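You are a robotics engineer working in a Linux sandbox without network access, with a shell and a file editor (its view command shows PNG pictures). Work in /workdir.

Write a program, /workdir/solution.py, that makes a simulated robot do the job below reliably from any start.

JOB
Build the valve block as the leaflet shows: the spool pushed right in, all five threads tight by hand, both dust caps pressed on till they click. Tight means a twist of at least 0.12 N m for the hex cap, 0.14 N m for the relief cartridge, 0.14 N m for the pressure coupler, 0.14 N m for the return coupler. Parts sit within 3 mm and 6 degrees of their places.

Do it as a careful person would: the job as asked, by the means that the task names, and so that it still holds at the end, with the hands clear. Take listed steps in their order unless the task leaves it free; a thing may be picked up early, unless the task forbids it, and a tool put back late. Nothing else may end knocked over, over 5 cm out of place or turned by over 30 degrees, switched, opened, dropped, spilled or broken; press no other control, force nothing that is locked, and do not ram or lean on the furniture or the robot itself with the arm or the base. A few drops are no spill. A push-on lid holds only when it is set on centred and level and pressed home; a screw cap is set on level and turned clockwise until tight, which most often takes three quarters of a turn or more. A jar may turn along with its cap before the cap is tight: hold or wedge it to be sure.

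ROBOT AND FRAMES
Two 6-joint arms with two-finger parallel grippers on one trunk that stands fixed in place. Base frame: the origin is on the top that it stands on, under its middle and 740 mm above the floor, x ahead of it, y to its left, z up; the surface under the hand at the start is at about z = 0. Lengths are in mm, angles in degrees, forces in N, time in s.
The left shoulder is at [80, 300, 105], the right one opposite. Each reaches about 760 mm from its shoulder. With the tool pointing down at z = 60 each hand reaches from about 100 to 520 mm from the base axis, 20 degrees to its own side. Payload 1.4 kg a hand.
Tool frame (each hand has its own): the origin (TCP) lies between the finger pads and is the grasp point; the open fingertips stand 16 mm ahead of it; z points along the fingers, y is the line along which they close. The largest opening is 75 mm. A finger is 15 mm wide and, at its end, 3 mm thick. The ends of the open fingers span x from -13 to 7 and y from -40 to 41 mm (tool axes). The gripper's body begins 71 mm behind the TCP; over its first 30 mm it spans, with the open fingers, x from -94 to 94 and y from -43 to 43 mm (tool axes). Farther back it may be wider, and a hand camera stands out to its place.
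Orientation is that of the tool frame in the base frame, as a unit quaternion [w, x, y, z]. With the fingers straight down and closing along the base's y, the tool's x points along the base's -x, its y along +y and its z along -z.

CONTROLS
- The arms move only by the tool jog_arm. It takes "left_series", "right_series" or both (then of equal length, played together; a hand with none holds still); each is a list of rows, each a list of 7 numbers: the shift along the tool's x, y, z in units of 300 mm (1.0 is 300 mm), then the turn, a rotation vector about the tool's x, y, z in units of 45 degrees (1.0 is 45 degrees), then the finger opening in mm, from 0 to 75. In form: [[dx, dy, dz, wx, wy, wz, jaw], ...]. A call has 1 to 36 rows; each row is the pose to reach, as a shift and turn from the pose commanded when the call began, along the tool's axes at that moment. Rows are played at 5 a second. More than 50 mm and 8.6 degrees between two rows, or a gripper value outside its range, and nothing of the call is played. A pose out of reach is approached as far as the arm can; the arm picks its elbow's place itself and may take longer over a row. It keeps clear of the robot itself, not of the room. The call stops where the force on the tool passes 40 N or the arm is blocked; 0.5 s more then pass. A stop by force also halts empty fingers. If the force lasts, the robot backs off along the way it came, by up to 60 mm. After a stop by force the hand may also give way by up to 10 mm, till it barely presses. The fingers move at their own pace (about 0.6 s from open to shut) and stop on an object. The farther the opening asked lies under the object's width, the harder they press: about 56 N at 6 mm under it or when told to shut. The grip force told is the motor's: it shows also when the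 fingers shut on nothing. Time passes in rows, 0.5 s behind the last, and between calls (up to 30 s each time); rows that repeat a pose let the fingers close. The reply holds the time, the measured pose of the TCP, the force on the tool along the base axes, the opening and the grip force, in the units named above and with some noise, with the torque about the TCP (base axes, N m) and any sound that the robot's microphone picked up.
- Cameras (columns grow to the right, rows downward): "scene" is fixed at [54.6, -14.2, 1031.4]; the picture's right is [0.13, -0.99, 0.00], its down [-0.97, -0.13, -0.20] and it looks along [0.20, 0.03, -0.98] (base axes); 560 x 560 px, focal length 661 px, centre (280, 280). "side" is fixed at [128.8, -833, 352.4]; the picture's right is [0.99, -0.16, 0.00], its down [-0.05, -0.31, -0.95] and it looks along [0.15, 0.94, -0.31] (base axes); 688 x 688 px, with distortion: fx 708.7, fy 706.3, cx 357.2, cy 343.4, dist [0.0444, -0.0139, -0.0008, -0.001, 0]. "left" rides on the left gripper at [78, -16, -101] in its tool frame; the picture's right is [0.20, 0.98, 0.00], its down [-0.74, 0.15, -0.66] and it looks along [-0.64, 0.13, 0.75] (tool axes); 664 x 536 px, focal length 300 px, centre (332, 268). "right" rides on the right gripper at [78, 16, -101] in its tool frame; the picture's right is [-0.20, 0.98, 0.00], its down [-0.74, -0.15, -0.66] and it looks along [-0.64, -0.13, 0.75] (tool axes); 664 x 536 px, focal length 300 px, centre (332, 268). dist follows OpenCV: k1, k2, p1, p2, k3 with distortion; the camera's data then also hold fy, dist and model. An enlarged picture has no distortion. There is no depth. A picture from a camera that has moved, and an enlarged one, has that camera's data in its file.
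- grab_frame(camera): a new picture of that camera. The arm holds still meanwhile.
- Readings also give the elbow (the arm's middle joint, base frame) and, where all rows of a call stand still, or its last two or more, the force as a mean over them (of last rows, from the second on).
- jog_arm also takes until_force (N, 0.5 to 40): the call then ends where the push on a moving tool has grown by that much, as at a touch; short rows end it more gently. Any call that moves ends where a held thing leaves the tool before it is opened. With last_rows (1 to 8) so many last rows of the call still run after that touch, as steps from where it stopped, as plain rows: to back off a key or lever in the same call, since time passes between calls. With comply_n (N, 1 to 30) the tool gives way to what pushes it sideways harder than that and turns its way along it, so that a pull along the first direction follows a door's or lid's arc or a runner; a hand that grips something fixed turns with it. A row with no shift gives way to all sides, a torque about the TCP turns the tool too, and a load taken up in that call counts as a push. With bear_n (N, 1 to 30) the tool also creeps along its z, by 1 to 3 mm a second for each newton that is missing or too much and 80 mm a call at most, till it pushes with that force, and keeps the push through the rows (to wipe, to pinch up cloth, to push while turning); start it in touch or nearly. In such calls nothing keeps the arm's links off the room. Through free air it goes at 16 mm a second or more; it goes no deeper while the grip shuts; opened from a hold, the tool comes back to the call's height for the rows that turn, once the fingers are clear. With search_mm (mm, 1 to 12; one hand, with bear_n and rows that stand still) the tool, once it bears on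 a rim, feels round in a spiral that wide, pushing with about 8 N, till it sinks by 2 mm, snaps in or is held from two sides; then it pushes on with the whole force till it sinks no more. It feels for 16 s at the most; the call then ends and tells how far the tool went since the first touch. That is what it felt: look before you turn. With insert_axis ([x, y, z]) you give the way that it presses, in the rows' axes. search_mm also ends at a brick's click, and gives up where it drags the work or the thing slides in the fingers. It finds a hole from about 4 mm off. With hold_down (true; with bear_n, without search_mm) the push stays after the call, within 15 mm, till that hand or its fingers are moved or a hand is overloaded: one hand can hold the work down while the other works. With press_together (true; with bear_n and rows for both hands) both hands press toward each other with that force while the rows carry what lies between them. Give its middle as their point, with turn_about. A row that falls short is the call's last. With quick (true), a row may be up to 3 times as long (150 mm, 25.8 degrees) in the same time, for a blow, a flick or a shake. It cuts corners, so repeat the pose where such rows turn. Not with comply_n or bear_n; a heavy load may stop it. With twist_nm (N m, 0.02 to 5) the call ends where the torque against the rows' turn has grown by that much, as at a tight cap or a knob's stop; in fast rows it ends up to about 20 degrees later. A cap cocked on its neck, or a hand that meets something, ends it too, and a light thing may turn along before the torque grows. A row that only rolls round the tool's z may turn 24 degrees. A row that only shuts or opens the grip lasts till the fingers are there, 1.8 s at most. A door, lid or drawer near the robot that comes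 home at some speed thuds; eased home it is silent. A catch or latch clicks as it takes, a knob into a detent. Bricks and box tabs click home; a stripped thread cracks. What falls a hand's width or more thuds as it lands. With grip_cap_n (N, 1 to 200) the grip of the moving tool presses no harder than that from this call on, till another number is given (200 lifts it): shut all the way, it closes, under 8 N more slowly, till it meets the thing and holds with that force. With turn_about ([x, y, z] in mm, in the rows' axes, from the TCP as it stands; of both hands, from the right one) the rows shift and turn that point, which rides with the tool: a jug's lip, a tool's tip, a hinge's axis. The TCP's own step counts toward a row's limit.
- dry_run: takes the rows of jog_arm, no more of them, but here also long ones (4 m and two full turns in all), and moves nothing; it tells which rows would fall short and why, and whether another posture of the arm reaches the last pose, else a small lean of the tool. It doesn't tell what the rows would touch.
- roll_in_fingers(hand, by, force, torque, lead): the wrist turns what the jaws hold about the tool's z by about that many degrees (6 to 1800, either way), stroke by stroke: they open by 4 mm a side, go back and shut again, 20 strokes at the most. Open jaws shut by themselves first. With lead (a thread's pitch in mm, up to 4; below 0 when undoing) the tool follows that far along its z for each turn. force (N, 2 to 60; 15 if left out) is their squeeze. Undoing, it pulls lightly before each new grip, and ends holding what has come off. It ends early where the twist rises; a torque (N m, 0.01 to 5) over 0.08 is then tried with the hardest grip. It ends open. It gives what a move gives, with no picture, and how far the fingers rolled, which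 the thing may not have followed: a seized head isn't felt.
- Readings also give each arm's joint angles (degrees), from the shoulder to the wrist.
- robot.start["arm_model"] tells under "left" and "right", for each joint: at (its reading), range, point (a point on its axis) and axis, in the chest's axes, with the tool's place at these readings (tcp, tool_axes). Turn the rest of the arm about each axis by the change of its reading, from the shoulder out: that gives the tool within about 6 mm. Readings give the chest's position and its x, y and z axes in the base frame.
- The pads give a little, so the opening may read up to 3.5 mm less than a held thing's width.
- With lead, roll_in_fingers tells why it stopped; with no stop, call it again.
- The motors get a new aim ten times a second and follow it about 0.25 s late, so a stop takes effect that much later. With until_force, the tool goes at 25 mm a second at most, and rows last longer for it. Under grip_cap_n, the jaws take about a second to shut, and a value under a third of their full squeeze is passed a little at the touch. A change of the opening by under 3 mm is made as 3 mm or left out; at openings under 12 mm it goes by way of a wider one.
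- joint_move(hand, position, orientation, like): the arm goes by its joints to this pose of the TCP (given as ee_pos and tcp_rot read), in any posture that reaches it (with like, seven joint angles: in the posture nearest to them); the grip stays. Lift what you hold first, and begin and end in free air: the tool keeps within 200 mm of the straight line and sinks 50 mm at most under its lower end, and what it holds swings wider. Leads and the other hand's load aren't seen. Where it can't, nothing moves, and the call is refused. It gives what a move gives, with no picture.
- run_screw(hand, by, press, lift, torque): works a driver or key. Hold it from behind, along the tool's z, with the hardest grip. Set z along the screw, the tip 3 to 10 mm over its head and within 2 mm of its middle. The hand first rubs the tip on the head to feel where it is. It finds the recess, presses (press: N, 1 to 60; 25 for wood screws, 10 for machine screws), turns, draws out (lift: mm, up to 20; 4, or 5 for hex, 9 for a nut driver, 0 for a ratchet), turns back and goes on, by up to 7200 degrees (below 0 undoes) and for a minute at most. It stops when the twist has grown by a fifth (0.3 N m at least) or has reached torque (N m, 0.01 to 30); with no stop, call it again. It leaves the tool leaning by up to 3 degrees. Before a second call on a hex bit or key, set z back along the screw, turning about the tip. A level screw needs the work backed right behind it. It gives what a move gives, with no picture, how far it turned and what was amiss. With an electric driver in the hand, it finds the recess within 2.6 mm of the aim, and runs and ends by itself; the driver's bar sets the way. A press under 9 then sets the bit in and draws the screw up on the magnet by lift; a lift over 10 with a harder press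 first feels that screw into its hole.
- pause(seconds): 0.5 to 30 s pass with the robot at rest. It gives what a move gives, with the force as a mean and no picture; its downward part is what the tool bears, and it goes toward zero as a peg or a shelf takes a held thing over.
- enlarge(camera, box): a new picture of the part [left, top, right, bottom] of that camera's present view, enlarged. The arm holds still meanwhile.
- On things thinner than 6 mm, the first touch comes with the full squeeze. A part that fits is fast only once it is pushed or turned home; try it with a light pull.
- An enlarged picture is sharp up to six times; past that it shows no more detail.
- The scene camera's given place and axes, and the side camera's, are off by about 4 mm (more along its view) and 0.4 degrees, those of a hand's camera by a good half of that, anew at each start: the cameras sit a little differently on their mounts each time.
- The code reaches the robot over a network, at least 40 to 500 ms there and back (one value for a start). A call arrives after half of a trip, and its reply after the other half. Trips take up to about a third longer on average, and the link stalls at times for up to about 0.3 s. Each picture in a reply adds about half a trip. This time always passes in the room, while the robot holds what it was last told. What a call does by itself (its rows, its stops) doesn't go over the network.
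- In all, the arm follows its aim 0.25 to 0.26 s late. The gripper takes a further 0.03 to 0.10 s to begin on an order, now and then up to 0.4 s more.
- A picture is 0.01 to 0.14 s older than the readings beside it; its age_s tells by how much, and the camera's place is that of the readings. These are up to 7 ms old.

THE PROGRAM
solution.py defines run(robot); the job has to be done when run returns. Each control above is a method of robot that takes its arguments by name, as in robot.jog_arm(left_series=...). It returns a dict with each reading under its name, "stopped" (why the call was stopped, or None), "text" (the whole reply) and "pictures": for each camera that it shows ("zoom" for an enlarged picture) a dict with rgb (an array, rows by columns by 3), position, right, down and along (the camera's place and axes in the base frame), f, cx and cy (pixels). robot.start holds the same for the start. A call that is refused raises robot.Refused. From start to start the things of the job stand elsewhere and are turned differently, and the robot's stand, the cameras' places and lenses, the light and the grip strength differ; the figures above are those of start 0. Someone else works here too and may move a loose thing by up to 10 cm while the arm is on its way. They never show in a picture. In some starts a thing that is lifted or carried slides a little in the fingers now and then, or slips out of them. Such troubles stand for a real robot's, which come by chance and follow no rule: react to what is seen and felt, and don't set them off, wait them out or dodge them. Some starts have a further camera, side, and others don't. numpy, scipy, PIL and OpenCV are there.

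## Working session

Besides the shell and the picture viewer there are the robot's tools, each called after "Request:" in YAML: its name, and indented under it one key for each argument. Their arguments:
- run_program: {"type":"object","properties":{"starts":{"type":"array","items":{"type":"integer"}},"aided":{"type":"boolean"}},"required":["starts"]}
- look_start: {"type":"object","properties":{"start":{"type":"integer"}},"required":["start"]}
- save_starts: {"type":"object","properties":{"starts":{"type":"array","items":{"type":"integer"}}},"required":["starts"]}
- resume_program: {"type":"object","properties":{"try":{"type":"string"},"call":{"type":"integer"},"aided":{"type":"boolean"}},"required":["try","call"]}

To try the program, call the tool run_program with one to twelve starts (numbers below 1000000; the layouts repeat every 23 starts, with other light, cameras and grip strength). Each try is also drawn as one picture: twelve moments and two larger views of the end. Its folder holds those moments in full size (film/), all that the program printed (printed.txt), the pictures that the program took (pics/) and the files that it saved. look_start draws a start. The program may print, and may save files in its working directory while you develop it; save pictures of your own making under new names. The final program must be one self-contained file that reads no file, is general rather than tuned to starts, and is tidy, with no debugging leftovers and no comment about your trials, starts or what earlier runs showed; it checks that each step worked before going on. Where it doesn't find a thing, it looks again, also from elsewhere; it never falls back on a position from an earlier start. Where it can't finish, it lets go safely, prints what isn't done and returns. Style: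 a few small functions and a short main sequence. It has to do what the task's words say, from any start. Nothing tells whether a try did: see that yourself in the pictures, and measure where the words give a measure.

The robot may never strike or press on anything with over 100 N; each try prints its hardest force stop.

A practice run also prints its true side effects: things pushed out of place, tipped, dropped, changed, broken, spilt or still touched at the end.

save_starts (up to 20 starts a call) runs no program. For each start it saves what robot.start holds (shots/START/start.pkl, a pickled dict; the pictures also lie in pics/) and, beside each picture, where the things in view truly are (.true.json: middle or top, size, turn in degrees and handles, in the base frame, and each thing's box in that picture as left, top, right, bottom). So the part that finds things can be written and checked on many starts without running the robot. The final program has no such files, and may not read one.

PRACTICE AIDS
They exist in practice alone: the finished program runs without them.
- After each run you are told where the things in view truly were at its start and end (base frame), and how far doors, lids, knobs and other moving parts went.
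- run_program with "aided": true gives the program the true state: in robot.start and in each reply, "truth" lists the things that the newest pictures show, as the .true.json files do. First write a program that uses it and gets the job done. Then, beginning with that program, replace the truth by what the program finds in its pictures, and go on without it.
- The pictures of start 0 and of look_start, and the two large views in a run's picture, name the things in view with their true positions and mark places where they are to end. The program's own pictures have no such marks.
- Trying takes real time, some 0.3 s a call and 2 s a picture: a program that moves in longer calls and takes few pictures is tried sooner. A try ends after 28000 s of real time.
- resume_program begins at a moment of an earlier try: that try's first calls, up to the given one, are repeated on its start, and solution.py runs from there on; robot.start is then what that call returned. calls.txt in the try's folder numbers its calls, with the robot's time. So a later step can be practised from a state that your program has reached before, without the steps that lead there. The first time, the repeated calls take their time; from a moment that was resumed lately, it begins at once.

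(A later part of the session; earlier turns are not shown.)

```bash
cd /workdir; ls; wc -l src/*.py; tmp/L 025_start128 250 | head -80
```

```text
__pycache__
blockfit.py
build.py
core.py
dev.py
exp.py
exp2.py
final.py
lib.py
pics
runs
shots
solution.py
src
src_bak_0400
src_bak_0630
src_old
start0
tmp
   98 src/a_geometry.py
   14 src/a_things.py
   70 src/b_picture.py
   87 src/c_kinematics.py
  250 src/d_arm.py
  144 src/e_shapes.py
  107 src/f_block.py
  151 src/g_parts.py
  266 src/h_bench.py
  156 src/i_plan.py
  379 src/j_job.py
   42 src/z_dev.py
 1764 total
2/1 true block [275. 30. 0. 0. 0. -90.]
28/7 #1 block 0.87
28/7 block scene 0.85 0.87 [278.5 23.9 0.8 0.4 -0.7 -89.8]
34/7 calibrate left 0.79 [2.8 3.3 1.7 4.2 -0.5 0.1]
41/8 calibrate left 0.73 [7.2 -2.5 12. 0.1 -1.1 0.4]
47/9 calibrate left 0.82 [-0.4 2.2 0.3 -0.3 -0.6 0.3]
52/9 calibrate left 0.76 [0.8 0.2 -0.7 0.3 -0.4 -0.1]
59/10 calibrate left 0.82 [-2.6 -0.5 1.3 -0.6 0.4 0.2]
64/10 calibrate left 0.74 [1. 1.8 1.2 0.4 -0.3 0.1]
69/11 calibrate left 0.83 [1.2 0.9 -0.1 -0.3 -0.3 -0.2]
75/12 calibrate left 0.78 [-0.5 -0.4 -5.3 0. 1.5 -0.5]
77/12 !! dry left [45. -15. 68. 82. -0. -0.] 29 row 28 (row 28: joint 6 at its end (1 is at the shoulder); short by 12.0 mm and 271.0 degrees; another posture of the arm reaches the last pose)
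78/13 !! dry left [45. -15. 68. 82. -0. -0.] 30 row 29 (row 29: joint 6 at its end (1 is at the shoulder); short by 11.0 mm and 271.0 degrees; another posture of the arm reaches the last pose)
79/13 !! dry left [45. -15. 68. 82. -0. -0.] 30 row 29 (row 29: joint 6 at its end (1 is at the shoulder); short by 13.0 mm and 270.0 degrees; another posture of the arm reaches the last pose)
79/13 !! dry left [45. -15. 68. 82. -0. -0.] 31 row 30 (row 30: joint 6 at its end (1 is at the shoulder); short by 16.0 mm and 268.0 degrees; another posture of the arm reaches the last pose)
80/13 !! dry left [45. -15. 68. 82. -0. -0.] 33 row 32 (row 32: joint 4, 6 at its end (1 is at the shoulder); short by 12.0 mm and 272.0 degrees; another posture of the arm reaches the last pose)
82/13 !! dry left [45. -15. 68. 82. -0. -0.] 29 row 28 (row 28: joint 6 at its end (1 is at the shoulder); short by 11.0 mm and 271.0 degrees; another posture of the arm reaches the last pose)
83/13 !! dry left [45. -15. 68. 82. -0. -0.] 29 row 28 (row 28: joint 6 at its end (1 is at the shoulder); short by 12.0 mm and 271.0 degrees; another posture of the arm reaches the last pose)
83/13 !! dry left [45. -15. 68. 82. -0. -0.] 29 row 28 (row 28: joint 4, 6 at its end (1 is at the shoulder); short by 9.0 mm and 273.0 degrees; another posture of the arm reaches the last pose)
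84/13 !! dry left [45. -15. 68. 82. -0. -0.] 33 row 32 (row 32: joint 6 at its end (1 is at the shoulder); short by 13.0 mm and 268.0 degrees; another posture of the arm reaches the last pose)
85/13 !! dry left [45. -15. 68. 82. -0. -0.] 31 row 30 (row 30: joint 4, 6 at its end (1 is at the shoulder); short by 12.0 mm and 273.0 degrees; another posture of the arm reaches the last pose)
86/14 !! dry left [45. -15. 68. 82. -0. -0.] 29 row 28 (row 28: joint 6 at its end (1 is at the shoulder); short by 11.0 mm and 271.0 degrees; another posture of the arm reaches the last pose)
87/14 !! dry left [45. -15. 68. 82. -0. -0.] 29 row 28 (row 28: joint 6 at its end (1 is at the shoulder); short by 12.0 mm and 270.0 degrees; another posture of the arm reaches the last pose)
88/14 !! dry left [45. -15. 68. 82. -0. -0.] 29 row 28 (row 28: joint 4, 6 at its end (1 is at the shoulder); short by 14.0 mm and 273.0 degrees; another posture of the arm reaches the last pose)
89/14 !! dry left [45. -15. 68. 82. -0. -0.] 29 row 28 (row 28: joint 6 at its end (1 is at the shoulder); short by 19.0 mm and 268.0 degrees; another posture of the arm reaches the last pose)
90/14 !! dry left [45. -15. 68. 82. -0. -0.] 32 row 31 (row 31: joint 6 at its end (1 is at the shoulder); short by 9.0 mm and 272.0 degrees; another posture of the arm reaches the last pose)
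92/14 !! dry left [45. -15. 68. 82. -0. -0.] 29 row 28 (row 28: joint 6 at its end (1 is at the shoulder); short by 11.0 mm and 271.0 degrees; another posture of the arm reaches the last pose)
93/14 !! dry left [45. -15. 68. 82. -0. -0.] 30 row 29 (row 29: joint 4, 6 at its end (1 is at the shoulder); short by 11.0 mm and 271.0 degrees; another posture of the arm reaches the last pose)
93/14 !! dry left [45. -15. 68. 82. -0. -0.] 29 row 28 (row 28: joint 4, 6 at its end (1 is at the shoulder); short by 9.0 mm and 273.0 degrees; another posture of the arm reaches the last pose)
94/14 !! dry left [45. -15. 68. 82. -0. -0.] 34 row 33 (row 33: joint 6 at its end (1 is at the shoulder); short by 11.0 mm and 270.0 degrees; another posture of the arm reaches the last pose)
95/15 !! dry left [45. -15. 68. 82. -0. -0.] 32 row 31 (row 31: joint 4, 6 at its end (1 is at the shoulder); short by 10.0 mm and 272.0 degrees; another posture of the arm reaches the last pose)
96/15 !! dry left [45. -15. 68. 82. -0. -0.] 29 row 28 (row 28: joint 6 at its end (1 is at the shoulder); short by 11.0 mm and 271.0 degrees; another posture of the arm reaches the last pose)
97/15 !! dry left [45. -15. 68. 82. -0. -0.] 29 row 28 (row 28: joint 6 at its end (1 is at the shoulder); short by 11.0 mm and 271.0 degrees; another posture of the arm reaches the last pose)
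97/15 !! dry left [45. -15. 68. 82. -0. -0.] 29 row 28 (row 28: joint 6 at its end (1 is at the shoulder); short by 12.0 mm and 271.0 degrees; another posture of the arm reaches the last pose)
98/15 !! dry left [45. -15. 68. 82. -0. -0.] 31 row 30 (row 30: joint 6 at its end (1 is at the shoulder); short by 13.0 mm and 270.0 degrees; another posture of the arm reaches the last pose)
99/15 !! dry left [45. -15. 68. 82. -0. -0.] 30 row 29 (row 29: joint 6 at its end (1 is at the shoulder); short by 11.0 mm and 271.0 degrees; another posture of the arm reaches the last pose)
101/15 !! dry left [45. -15. 68. 82. -0. -0.] 29 row 28 (row 28: joint 4, 6 at its end (1 is at the shoulder); short by 11.0 mm and 272.0 degrees; another posture of the arm reaches the last pose)
102/15 !! dry left [45. -15. 68. 82. -0. -0.] 29 row 28 (row 28: joint 4, 6 at its end (1 is at the shoulder); short by 11.0 mm and 271.0 degrees; another posture of the arm reaches the last pose)
103/15 !! dry left [45. -15. 68. 82. -0. -0.] 29 row 28 (row 28: joint 4, 6 at its end (1 is at the shoulder); short by 8.0 mm and 273.0 degrees; another posture of the arm reaches the last pose)
104/16 !! dry left [45. -15. 68. 82. -0. -0.] 31 row 30 (row 30: joint 6 at its end (1 is at the shoulder); short by 6.0 mm and 270.0 degrees; another posture of the arm reaches the last pose)
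104/16 !! dry left [45. -15. 68. 82. -0. -0.] 33 row 32 (row 32: joint 6 at its end (1 is at the shoulder); short by 9.0 mm and 270.0 degrees; another posture of the arm reaches the last pose)
105/16 !! dry left [45. -15. 68. 82. -0. -0.] 29 row 28 (row 28: joint 4, 6 at its end (1 is at the shoulder); short by 11.0 mm and 272.0 degrees; another posture of the arm reaches the last pose)
106/16 !! dry left [45. -15. 68. 82. -0. -0.] 29 row 28 (row 28: joint 4, 6 at its end (1 is at the shoulder); short by 11.0 mm and 272.0 degrees; another posture of the arm reaches the last pose)
107/16 !! dry left [45. -15. 68. 82. -0. -0.] 31 row 29 (row 29: joint 6 at its end (1 is at the shoulder); short by 18.0 mm and 270.0 degrees; another posture of the arm reaches the last pose)
107/16 !! dry left [45. -15. 68. 82. -0. -0.] 31 row 30 (row 30: joint 6 at its end (1 is at the shoulder); short by 18.0 mm and 267.0 degrees; another posture of the arm reaches the last pose)
108/16 !! dry left [45. -15. 68. 82. -0. -0.] 29 row 28 (row 28: joint 4 at its end (1 is at the shoulder); short by 15.0 mm and 279.0 degrees; another posture of the arm reaches the last pose)
110/16 !! dry left [45. -15. 68. 82. -0. -0.] 29 row 28 (row 28: joint 4, 6 at its end (1 is at the shoulder); short by 10.0 mm and 272.0 degrees; another posture of the arm reaches the last pose)
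110/16 !! dry left [45. -15. 68. 82. -0. -0.] 30 row 29 (row 29: joint 6 at its end (1 is at the shoulder); short by 11.0 mm and 271.0 degrees; another posture of the arm reaches the last pose)
111/16 !! dry left [45. -15. 68. 82. -0. -0.] 30 row 29 (row 29: joint 4, 6 at its end (1 is at the shoulder); short by 7.0 mm and 275.0 degrees; another posture of the arm reaches the last pose)
112/17 !! dry left [45. -15. 68. 82. -0. -0.] 30 row 29 (row 29: joint 6 at its end (1 is at the shoulder); short by 12.0 mm and 269.0 degrees; another posture of the arm reaches the last pose)
112/17 !! dry left [45. -15. 68. 82. -0. -0.] 30 row 29 (row 29: joint 4, 6 at its end (1 is at the shoulder); short by 8.0 mm and 272.0 degrees; another posture of the arm reaches the last pose)
113/17 !! dry left [45. -15. 68. 82. -0. -0.] 29 row 28 (row 28: joint 4, 6 at its end (1 is at the shoulder); short by 10.0 mm and 272.0 degrees; another posture of the arm reaches the last pose)
114/17 !! dry left [45. -15. 68. 82. -0. -0.] 30 row 29 (row 29: joint 4, 6 at its end (1 is at the shoulder); short by 11.0 mm and 272.0 degrees; another posture of the arm reaches the last pose)
115/17 !! dry left [45. -15. 68. 82. -0. -0.] 29 row 28 (row 28: joint 4, 6 at its end (1 is at the shoulder); short by 10.0 mm and 273.0 degrees; another posture of the arm reaches the last pose)
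116/17 !! dry left [45. -15. 68. 82. -0. -0.] 30 row 29 (row 29: joint 4, 6 at its end (1 is at the shoulder); short by 14.0 mm and 271.0 degrees; another posture of the arm reaches the last pose)
116/17 !! dry left [45. -15. 68. 82. -0. -0.] 31 row 30 (row 30: joint 4, 6 at its end (1 is at the shoulder); short by 14.0 mm and 272.0 degrees; another posture of the arm reaches the last pose)
119/17 !! dry left [45. -15. 68. 82. -0. -0.] 29 row 28 (row 28: joint 4, 6 at its end (1 is at the shoulder); short by 10.0 mm and 272.0 degrees; another posture of the arm reaches the last pose)
119/17 !! dry left [45. -15. 68. 82. -0. -0.] 30 row 29 (row 29: joint 4, 6 at its end (1 is at the shoulder); short by 11.0 mm and 272.0 degrees; another posture of the arm reaches the last pose)
120/18 !! dry left [45. -15. 68. 82. -0. -0.] 29 row 28 (row 28: joint 6 at its end (1 is at the shoulder); short by 12.0 mm and 271.0 degrees; another posture of the arm reaches the last pose)
121/18 !! dry left [45. -15. 68. 82. -0. -0.] 30 row 29 (row 29: joint 6 at its end (1 is at the shoulder); short by 19.0 mm and 265.0 degrees; another posture of the arm reaches the last pose)
121/18 !! dry left [45. -15. 68. 82. -0. -0.] 34 row 32 (row 32: joint 4, 6 at its end (1 is at the shoulder); short by 19.0 mm and 268.0 degrees; another posture of the arm reaches the last pose)
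122/18 !! dry left [45. -15. 68. 82. -0. -0.] 29 row 28 (row 28: joint 4, 6 at its end (1 is at the shoulder); short by 10.0 mm and 272.0 degrees; another posture of the arm reaches the last pose)
123/18 !! dry left [45. -15. 68. 82. -0. -0.] 29 row 28 (row 28: joint 4, 6 at its end (1 is at the shoulder); short by 12.0 mm and 272.0 degrees; another posture of the arm reaches the last pose)
124/18 !! dry left [45. -15. 68. 82. -0. -0.] 29 row 28 (row 28: joint 4, 6 at its end (1 is at the shoulder); short by 13.0 mm and 271.0 degrees; another posture of the arm reaches the last pose)
124/18 !! dry left [45. -15. 68. 82. -0. -0.] 29 row 28 (row 28: joint 4, 6 at its end (1 is at the shoulder); short by 10.0 mm and 272.0 degrees; another posture of the arm reaches the last pose)
125/18 !! dry left [45. -15. 68. 82. -0. -0.] 31 row 30 (row 30: joint 4, 6 at its end (1 is at the shoulder); short by 8.0 mm and 273.0 degrees; another posture of the arm reaches the last pose)
127/18 !! dry left [45. -15. 68. 82. -0. -0.] 29 row 28 (row 28: joint 4, 6 at its end (1 is at the shoulder); short by 11.0 mm and 272.0 degrees; another posture of the arm reaches the last pose)
128/18 !! dry left [45. -15. 68. 82. -0. -0.] 29 row 28 (row 28: joint 4, 6 at its end (1 is at the shoulder); short by 10.0 mm and 271.0 degrees; another posture of the arm reaches the last pose)
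129/19 !! dry left [45. -15. 68. 82. -0. -0.] 29 row 28 (row 28: joint 4 at its end (1 is at the shoulder); short by 11.0 mm and 274.0 degrees; another posture of the arm reaches the last pose)
129/19 !! dry left [45. -15. 68. 82. -0. -0.] 30 row 29 (row 29: joint 4, 6 at its end (1 is at the shoulder); short by 12.0 mm and 271.0 degrees; another posture of the arm reaches the last pose)
130/19 !! dry left [45. -15. 68. 82. -0. -0.] 29 row 28 (row 28: joint 4 at its end (1 is at the shoulder); short by 11.0 mm and 278.0 degrees; another posture of the arm reaches the last pose)
131/19 !! dry left [45. -15. 68. 82. -0. -0.] 29 row 28 (row 28: joint 4, 6 at its end (1 is at the shoulder); short by 11.0 mm and 272.0 degrees; another posture of the arm reaches the last pose)
132/19 !! dry left [45. -15. 68. 82. -0. -0.] 29 row 28 (row 28: joint 4, 6 at its end (1 is at the shoulder); short by 10.0 mm and 271.0 degrees; another posture of the arm reaches the last pose)
132/19 !! dry left [45. -15. 68. 82. -0. -0.] 31 row 30 (row 30: joint 4, 6 at its end (1 is at the shoulder); short by 11.0 mm and 272.0 degrees; another posture of the arm reaches the last pose)
133/19 !! dry left [45. -15. 68. 82. -0. -0.] 33 row 32 (row 32: joint 4, 6 at its end (1 is at the shoulder); short by 4.0 mm and 274.0 degrees; another posture of the arm reaches the last pose)
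134/19 !! dry left [45. -15. 68. 82. -0. -0.] 33 row 30 (row 30: joint 6 at its end (1 is at the shoulder); short by 9.0 mm and 273.0 degrees; another posture of the arm reaches the last pose)
137/19 !! dry left [45. -15. 68. 82. -0. -0.] 29 row 28 (row 28: joint 4, 6 at its end (1 is at the shoulder); short by 11.0 mm and 272.0 degrees; another posture of the arm reaches the last pose)
138/20 !! dry left [45. -15. 68. 82. -0. -0.] 29 row 28 (row 28: joint 4, 6 at its end (1 is at the shoulder); short by 13.0 mm and 271.0 degrees; another posture of the arm reaches the last pose)
139/20 !! dry left [45. -15. 68. 82. -0. -0.] 30 row 29 (row 29: joint 4, 6 at its end (1 is at the shoulder); short by 11.0 mm and 274.0 degrees; another posture of the arm reaches the last pose)
140/20 !! dry left [45. -15. 68. 82. -0. -0.] 33 row 32 (row 32: joint 4, 6 at its end (1 is at the shoulder); short by 15.0 mm and 271.0 degrees; another posture of the arm reaches the last pose)
```

```bash
cd /workdir; cat src/c_kinematics.py src/d_arm.py
```

```text
# ---------------------------------------------------------------- the arm's build

JOINTS = [0, 1, 3, 4, 5, 6]  # places of the six joints among the seven readings
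AXES = np.array([Z, Y, Y, Y, X, Z])
LINKS = np.array([[0, 0, 0], [20, 0, 104.8], [0, 0, 264.1], [-60.2, 0, 244.9], [0, 0, 74], [0, 0, 0]])
TOOL = pose((44, 0, 166.25))
MASSES = [(1, 1.5, (0, 0, 132)), (2, 1.0, (-50, 0, 122)), (3, 0.5, (-30, 0, 50)), (5, 1.3, (0, 0, 55))]
FRICTION = np.array([0.25, 0.55, 0.5, 0.33, 0.33, 0.33])  # degrees by which a joint trails its aim
BACKLASH = np.array([0.17, 0, 0, 0, 0.07, 0.05])
STIFFNESS = np.array([1.4, 1.4, 1.4, 0.17, 0.17, 0.17])  # N m a degree
BODY_CORNERS = np.array(list(itertools.product((-100, 9), (-65, 65), (-200, -56))))
TIP = 16  # the fingertips' lead on the TCP
# Stations along a finger: z, its heel's x, its thickness.
FINGER = np.array([(-88, -98, 27), (-55, -98, 22), (-42, -74, 19), (-30, -56, 15), (-18, -38, 11), (-8, -26, 8),
                   (0, -19, 6.5), (6, -14, 5), (12, -9, 4), (TIP, -6, 2)])
# The boxes by which the robot keeps clear of itself: the shut fingers, the rest of the right hand, the first two links.
FINGER_CAGE = np.vstack([cage((-23, -9, -22), (11, 9, 13)), cage((-83, -21, -90), (8, 21, -31))])
HAND_CAGE = np.vstack([cage((-98, -47, -90), (6, 47, -59)), cage((-72, -29, -188), (-17, 29, -92)),
                       cage((56, 7, -131), (98, 33, -102)), cage((-8, -4, -132), (70, 21, -110))])
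TRUNK = [(pose((7, 0, 107)), (94, 54, 68)), (pose((0, 0, 140)), (80, 50, 320))]


def chain(q):
    """Frames of the six links and the tool, on the arm's foot, for joint angles (..., 6)."""
    steps = pose(LINKS, AXES * q[..., None])
    frames = list(itertools.accumulate(np.moveaxis(steps, -3, 0), np.matmul))
    return np.stack(frames + [frames[-1] @ TOOL], -3)


def unchain(tool):
    """Joint angles that put the tool at these poses; NaN where it is out of reach."""
    wrist = (tool @ inv(TOOL))[..., :3, 3]
    yaw = np.arctan2(wrist[..., 1], wrist[..., 0])
    r = spin(Z, -np.degrees(yaw)) @ tool
    pitch = np.arctan2(r[..., 0, 2], r[..., 2, 2]) % (2 * np.pi)
    out = norm(wrist[..., :2]) - LINKS[1, 0] - LINKS[4, 2] * np.sin(pitch)
    up = wrist[..., 2] - LINKS[1, 2] - LINKS[4, 2] * np.cos(pitch)
    upper, fore = norm(LINKS[2:4])
    cosine = (out ** 2 + up ** 2 - upper ** 2 - fore ** 2) / (2 * upper * fore)
    bend = np.arccos(np.where(np.abs(cosine) < 0.995, cosine, np.nan))
    shoulder = np.arctan2(out, up) - np.arctan2(fore * np.sin(bend), upper + fore * np.cos(bend))
    elbow = bend - np.arctan2(LINKS[3, 0], LINKS[3, 2])
    sway, roll = -np.arcsin(np.clip(r[..., 1, 2], -1, 1)), np.arctan2(r[..., 1, 0], r[..., 1, 1])
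    return np.degrees(np.stack([yaw, shoulder, elbow, pitch - shoulder - elbow, sway, roll], -1))


def leverage(frames, point):
    """Axes of the joints, and how far a point on the tool moves for a radian of each."""
    axes = (frames[..., :6, :3, :3] @ AXES[..., None])[..., 0]
    return axes, np.cross(axes, point[..., None, :] - frames[..., :6, :3, 3])


def own_weight(q):
    """Torque of the arm's weight on each joint, N m."""
    frames, torque = chain(q), 0
    for link, mass, middle in MASSES:
        moves = leverage(frames, carry(frames[..., link, :, :], np.array([middle]))[..., 0, :])[1]
        torque = torque - 0.00981 * mass * moves[..., 2] * (np.arange(6) <= link)
    return torque


def spread_apart(points, opening):
    """Points on the shut fingers as they stand at one opening, or at each of several."""
    return points + np.multiply.outer(opening, np.sign(points) * Y / 2)


def finger_outline(opening):
    """Points on the surface of both fingers, in the tool's frame."""
    points = [(x, side * y, z) for z, heel, thick in FINGER for side in (-1, 1)
              for x, y in ((6.5, 0.01), (6.5, thick), (heel / 2 + 3, thick), (heel, 0.01), (heel, thick * 0.6))]
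    return spread_apart(np.array(points), opening)


def body_balls(side):
    """Balls (link, middle, radius) that cover the arm from the elbow to the fingers; link 6 is the tool."""
    balls = [(6, (x, y, -73), 17) for x in (-88, -60, -30, -2) for y in (-33, -11, 11, 33)]
    balls += [(6, (-44, 0, z), 33) for z in (-105, -135, -165)]
    balls += [(6, (88, side * 18, -112), 18), (6, (50, side * 12, -118), 9), (6, (15, side * 7, -121), 9)]
    balls += [(3, (-70, 0, 72), 42), (3, (-40, 0, 72), 38), (3, (0, 0, 35), 38)]
    balls += [(2, (-60, 0, z), 38) for z in (245, 195, 145, 95, 45)] + [(2, (0, 0, 0), 42)]
    return [np.array(column) for column in zip(*balls)]


def trunk_solids(frames):
    return [solid(frame @ place, size) for frame, (place, size) in zip(frames, TRUNK)]


# ---------------------------------------------------------------- one arm

# What a calibration finds: joint offsets, sag per N m, the foot's pose and the camera's seat.
ERROR_MEAN = np.r_[np.zeros(6), 0, 0.04, 0.08, 0.2, 0.6, 0, 0, 0, 0, 0, -0.4, 0, np.zeros(6)]
ERROR_SPREAD = np.r_[[2.5] * 6, 1e-3, 0.03, 0.08, 0.2, 0.5, 1e-3, 20, 20, 20, 0.6, 0.6, 1e-3, [2.5] * 3, [0.25] * 3]
PARKED = np.array([-45.0, -15, 68, 82, 0, 0])  # the right arm, folded up and turned outward


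class Arm:
    """Moves one arm by its calibrated model, and keeps track of what it was last told."""

    def __init__(self, robot, name):
        self.robot, self.name = robot, name
        self.side = 1 if name == "right" else -1
        self.signs = np.array([self.side, 1, 1, 1, self.side, self.side])
        model = robot.start["arm_model"][name]
        self.foot = pose(model["point"][0] * (X + Y))
        self.limits = np.sort([self.angles(ends) for ends in np.transpose(model["range"])], 0)
        self.balls, self.parked = body_balls(self.side), PARKED * self.signs
        self.prior = np.array([ERROR_MEAN, ERROR_SPREAD])
        self.errors, self.fix, self.sightings = ERROR_MEAN.copy(), np.eye(4), []
        self.refused = [np.full(6, np.inf)]  # postures that the robot wouldn't take
        self.part, self.hold, self.girth = None, None, 0  # what it holds, its pose in the tool's frame, and its width there
        self.opening, self.joints, self.clicked = 75.0, self.angles(model["at"]), False
        self.read(robot.start)
        self.mount = inv(self.read_pose(self.q)) @ Picture(robot.start["pictures"][name]).camera
        self.resync()

    def angles(self, readings):
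        return (np.array(readings)[JOINTS] - [0, 0, 0, 0, 90, 0]) * self.signs

    def read_pose(self, q):
        return self.foot @ chain(q)[..., 6, :, :]

    def read(self, reply):
        """Takes in a reply; the TCP's place sharpens the coarser joint readings."""
        self.reply = reply
        q = self.angles(reply[self.name + "_joint angles"])
        frames = self.foot @ chain(q)
        moves = np.radians(leverage(frames, frames[6, :3, 3])[1])
        miss = reply[self.name + "_ee_pos"] - frames[6, :3, 3]
        self.q = q + moves @ np.linalg.solve(moves.T @ moves + 8 * np.eye(3), miss)
        self.joints = np.clip(self.joints, self.q - BACKLASH, self.q + BACKLASH)
        self.width = reply[self.name + "_opening"]
        self.clicked |= any("heard" in line and "snap" in line for line in reply["text"].splitlines())

    def resync(self):
        """Tells the arm to stay where it is, so that its aim is known again."""
        self.aim, self.strained = np.clip(self.q, self.limits[0] + 1, self.limits[1] - 1), np.zeros(6)
        tool = self.read_pose(self.aim)
        x, y, z, w = Rotation.from_matrix(tool[:3, :3]).as_quat().tolist()
        with contextlib.suppress(self.robot.Refused):
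            self.read(self.robot.joint_move(hand=self.name, position=tool[:3, 3].tolist(), orientation=[w, x, y, z],
                                            like=self.reply[self.name + "_joint angles"]))
            return #dbg
        log("!! resync refused", self.q) #dbg

    def frames(self, q, errors=None):
        """Where the links truly are at these readings."""
        errors = self.errors if errors is None else errors
        foot = self.foot @ pose(errors[12:15], errors[15:18])
        return foot @ chain(q + errors[:6] + errors[6:12] * own_weight(q))

    def ball_middles(self, frames):
        links, middles, _ = self.balls
        return carry(frames[..., links, :, :], middles[:, None])[..., 0, :]

    def hand_gap(self, frames, opening, solids=()):
        """How far the boxes of the hand keep from the arm's first links, and from solids."""
        cages = spread_apart(FINGER_CAGE, opening), HAND_CAGE * (1, self.side, 1)
        hand = np.concatenate([carry(frames[:, 6], points) for points in cages], 1)
        own = [distance(carry(inv(frames[:, link]), hand), [solid(*box)]) for link, box in enumerate(TRUNK)]
        return np.min([distance(hand, solids), *own], (0, 2))

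    def screens(self):
        """The fingers and the gripper's body, as they stand in the camera's way."""
        fingers = finger_outline(self.width + 1)
        bodies = fingers[fingers[:, 1] > 0], fingers[fingers[:, 1] < 0], BODY_CORNERS
        return [ConvexHull(carry(self.tool(), corners)).equations for corners in bodies]

    def seat(self, errors=None):
        """The camera's pose in the tool's frame."""
        errors = self.errors if errors is None else errors
        return pose(errors[18:21], errors[21:24]) @ self.mount

    def tool(self):
        return self.fix @ self.frames(self.joints)[6]

    def is_out(self):
        return np.abs(self.q - self.parked).max() > 5

    def holds(self):
        """Whether the fingers stand as far apart as they do on its part."""
        return self.part is not None and -6 < self.width - self.girth < 6

    def load(self):
        """Points on the part that it holds, in the tool's frame."""
        return carry(self.hold, self.part.shape.hull[::3]) if self.part else np.zeros((0, 3))

    def solve(self, tools):
        """Readings at which the tool truly has these poses."""
        foot = self.fix @ self.foot @ pose(self.errors[12:15], self.errors[15:18])
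        q = unchain(inv(foot) @ tools) - self.errors[:6]
        return q - self.errors[6:12] * own_weight(q)

    def learn(self, block, seen, info):
        """Refits the model to one more picture, in which the block at its known place seemed to be at seen."""
        top = pose(BLOCK * Z)
        doubt = inv(info + 1e-3 * np.eye(6)) + np.diag([0.35] * 3 + [0.12] * 3) ** 2
        self.sightings.append((self.joints, inv(seen @ top) @ self.tool() @ self.seat(), np.linalg.cholesky(inv(doubt)).T))
        q, cameras, weights = map(np.array, zip(*self.sightings))

        def misses(errors):
            off = twist(cameras @ inv(self.frames(q, errors)[:, 6] @ self.seat(errors)) @ block @ top)
            off = (weights @ off[..., None]).ravel()
            return np.r_[off / (1 + (off / 3) ** 2) ** 0.25, (errors - self.prior[0]) / self.prior[1]]

        self.errors = least_squares(misses, self.errors, x_scale=self.prior[1], max_nfev=12).x
        self.fix = np.eye(4)

    def drift(self):
        """By how much the model is shifted against the base frame: the readings hold best where the arm began."""
        q = self.angles(self.robot.start[self.name + "_joint angles"])
        return (self.frames(q)[6] - self.read_pose(q))[:3, 3] * (X + Y)

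    def leeway(self, q):
        """Degrees to the nearest joint stop, or to where the wrist comes over the arm's foot; negative out of reach."""
        outward = LINKS[1, 0] + carry(spin(Y, q[..., 1:4].cumsum(-1)), LINKS[2:5, None])[..., 0].sum((-1, -2))
        stops = np.minimum(q - self.limits[0], self.limits[1] - q).min(-1)
        return np.nan_to_num(np.minimum(stops, (outward - 55) / 4), nan=-99)

    def lag(self):
        """By how many degrees a joint trails its aim at most, the lead for a push left aside."""
        return (np.abs(self.aim - self.q) - np.abs(self.strained)).max()

    def series(self, aims):
        """Joint aims as the robot takes them: rows of shifts and turns from the present aim."""
        steps = twist(inv(self.read_pose(self.aim)) @ self.read_pose(aims)) / ([300] * 3 + [45] * 3)
        return {self.name + "_series": [[*row, self.opening] for row in steps.tolist()]}

    def may_follow(self, path):
        """Asks whether the robot would let the arm go through these postures; it may hold back the very first."""
        some = np.unique(np.linspace(len(path) - 1, 0, 36).astype(int))
        try:
            short = self.robot.dry_run(**self.series(np.array(path)[some])).get(f"{self.name} hand would fall short")
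        except self.robot.Refused as refusal: #dbg
            log("!! dry run refused", len(path), refusal) #dbg
            return True #dbg
        except self.robot.Refused:
            return True
        if short: log("!! dry", self.name, path[-1], len(some), short[:150]) #dbg
        return not short or int(re.findall(r"\d+", short.split("(")[0])[-1]) < min(3, len(some))

    def send(self, aims, **options):
        """Plays joint aims, one a row. Tells whether twist_nm ended them; any other stop is a setback."""
        ends = np.vstack([self.aim, aims])
        steps = twist(inv(self.read_pose(ends[:-1])) @ self.read_pose(ends[1:]))
        splits = np.max([norm(steps[:, :3]) / 45, norm(steps[:, 3:]) / 8, np.abs(np.diff(ends, axis=0)).max(1) / 8], 0).astype(int) + 1
        aims = np.vstack([np.linspace(a, b, n + 1)[1:] for a, b, n in zip(ends, aims, splits)])
        for first in range(0, len(aims), 36):
            part = aims[first:first + 36]
            try:
                self.read(self.robot.jog_arm(**self.series(part), **options))
                self.aim, stop = part[-1], self.reply["stopped"]
                short = self.reply.get(f"{self.name} hand out of reach, approached as far as the arm can")
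                if not stop and self.lag() > 2.5:
                    log("!! lag", self.aim, self.q, self.strained) #dbg
                    self.read(self.robot.pause(seconds=1))
            except self.robot.Refused as refusal:
                stop, short = str(refusal), None
                log("!! refused", stop, self.aim, self.q, ends[:3]) #dbg
            if stop or "heard" in self.reply["text"]: log("    stop:", str(stop)[:150], [l for l in self.reply["text"].splitlines() if "heard" in l]) #dbg
            if short or not stop and self.lag() > 4: log("!! short", self.name, self.aim, self.q, short) #dbg
            if not stop and self.lag() > (1.5 if short else 8):
                stop = "it fell short"
                self.refused.append(self.aim)
            if stop or short:
                self.resync()
            if stop and "torque" in stop:
                return True
            if stop:
                raise Setback(f"the {self.name} arm was stopped: {stop}")
        return False

    def follow(self, path, push=np.zeros(3), **options):
        """Goes through these postures, aiming ahead of each joint by its friction.

        A push (N) at the TCP, or a load, takes a further lead, as the joints are springs."""
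        if self.leeway(np.array(path)).min() < min(self.leeway(self.joints), 0) - 1:
            raise Setback(f"the {self.name} arm can't go that way")
        push = push + (self.part.shape.weight * Z if self.part else 0)
        aims, last, lead = [], self.joints, self.aim - self.strained - self.joints
        for q in path:
            lead = np.clip(lead + 4 * (q - last), -FRICTION - BACKLASH, FRICTION + BACKLASH)
            aims.append(q + lead)
            last = q
        frames = self.frames(np.array(path))
        strained = leverage(frames, frames[:, 6, :3, 3])[1] @ push / 1000 / STIFFNESS
        share = np.minimum(np.arange(1, len(path) + 1) / min(len(path), 3), 1)[:, None]
        aims, self.strained = aims + share * strained + (1 - share) * self.strained, strained[-1]
        return self.send(aims, **options)

    def glide(self, tool, step):
        """Moves the tool in a straight line, by so many mm a row."""
        now = self.tool()
        way = twist(inv(now) @ tool)
        self.follow(self.solve(between(now, tool, int(max(norm(way[:3]) / step, norm(way[3:]) / 6)) + 1)))

    def rise(self, height=35.0):
        """Goes straight up, by that much or as far as it can."""
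        path = self.solve(pose(np.arange(1, height // 5 + 1)[:, None] * 5 * Z) @ self.tool())
        self.follow([self.joints, *path[np.minimum.accumulate(self.leeway(path)) > 0]])

    def settle(self, tool, within, point=np.zeros(3), weights=1):
        """Creeps up on a pose till a point on the tool is that near to its place, or comes no nearer."""
        goal, gaps = self.solve(tool), [np.inf] * 3
        for _ in range(8):
            now = carry(self.tool(), point[None])[0]
            way = carry(tool, point[None])[0] - now
            gaps.append(norm(way * weights))
            if gaps[-1] < within or np.ptp(gaps[-4:]) < 0.3 or np.isnan(goal).any():
                break
            moves = np.radians(leverage(self.frames(self.joints), now)[1])
            wrist = (goal - self.joints)[3:] * (np.abs(goal - self.joints)[3:] > 0.25)
            miss = np.r_[np.linalg.lstsq(moves[:3].T, way - wrist @ moves[3:], rcond=1e-2)[0], wrist]
            sign = np.sign(miss)
            lead = np.clip(sign * (self.aim - self.strained - self.q), 0.8 * FRICTION, 2 * FRICTION) + BACKLASH
            self.send([np.where(np.abs(miss) > 0.035, self.joints + self.strained + miss + sign * lead, self.aim)])
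        log("    settle", np.array(gaps[3:])) #dbg

    def grip(self, opening, force=200):
        self.opening = float(np.clip(opening, 0, 75))
        self.send([self.aim], grip_cap_n=force)

    def let_go(self, opening):
        """Eases off, then opens the fingers."""
        self.follow([self.joints])
        self.part = None
        self.grip(opening)

    def look(self, point=None, width=None):
        """A picture from the hand; with a point, so many mm about it, enlarged."""
        camera = self.tool() @ self.seat()
        if point is None:
            return Picture(self.robot.grab_frame(camera=self.name)["pictures"][self.name], camera, self.screens())
        whole = Picture(self.robot.start["pictures"][self.name], camera)
        reply = self.robot.enlarge(camera=self.name, box=whole.box(point, width))
        return Picture(reply["pictures"]["zoom"], camera, self.screens())
```

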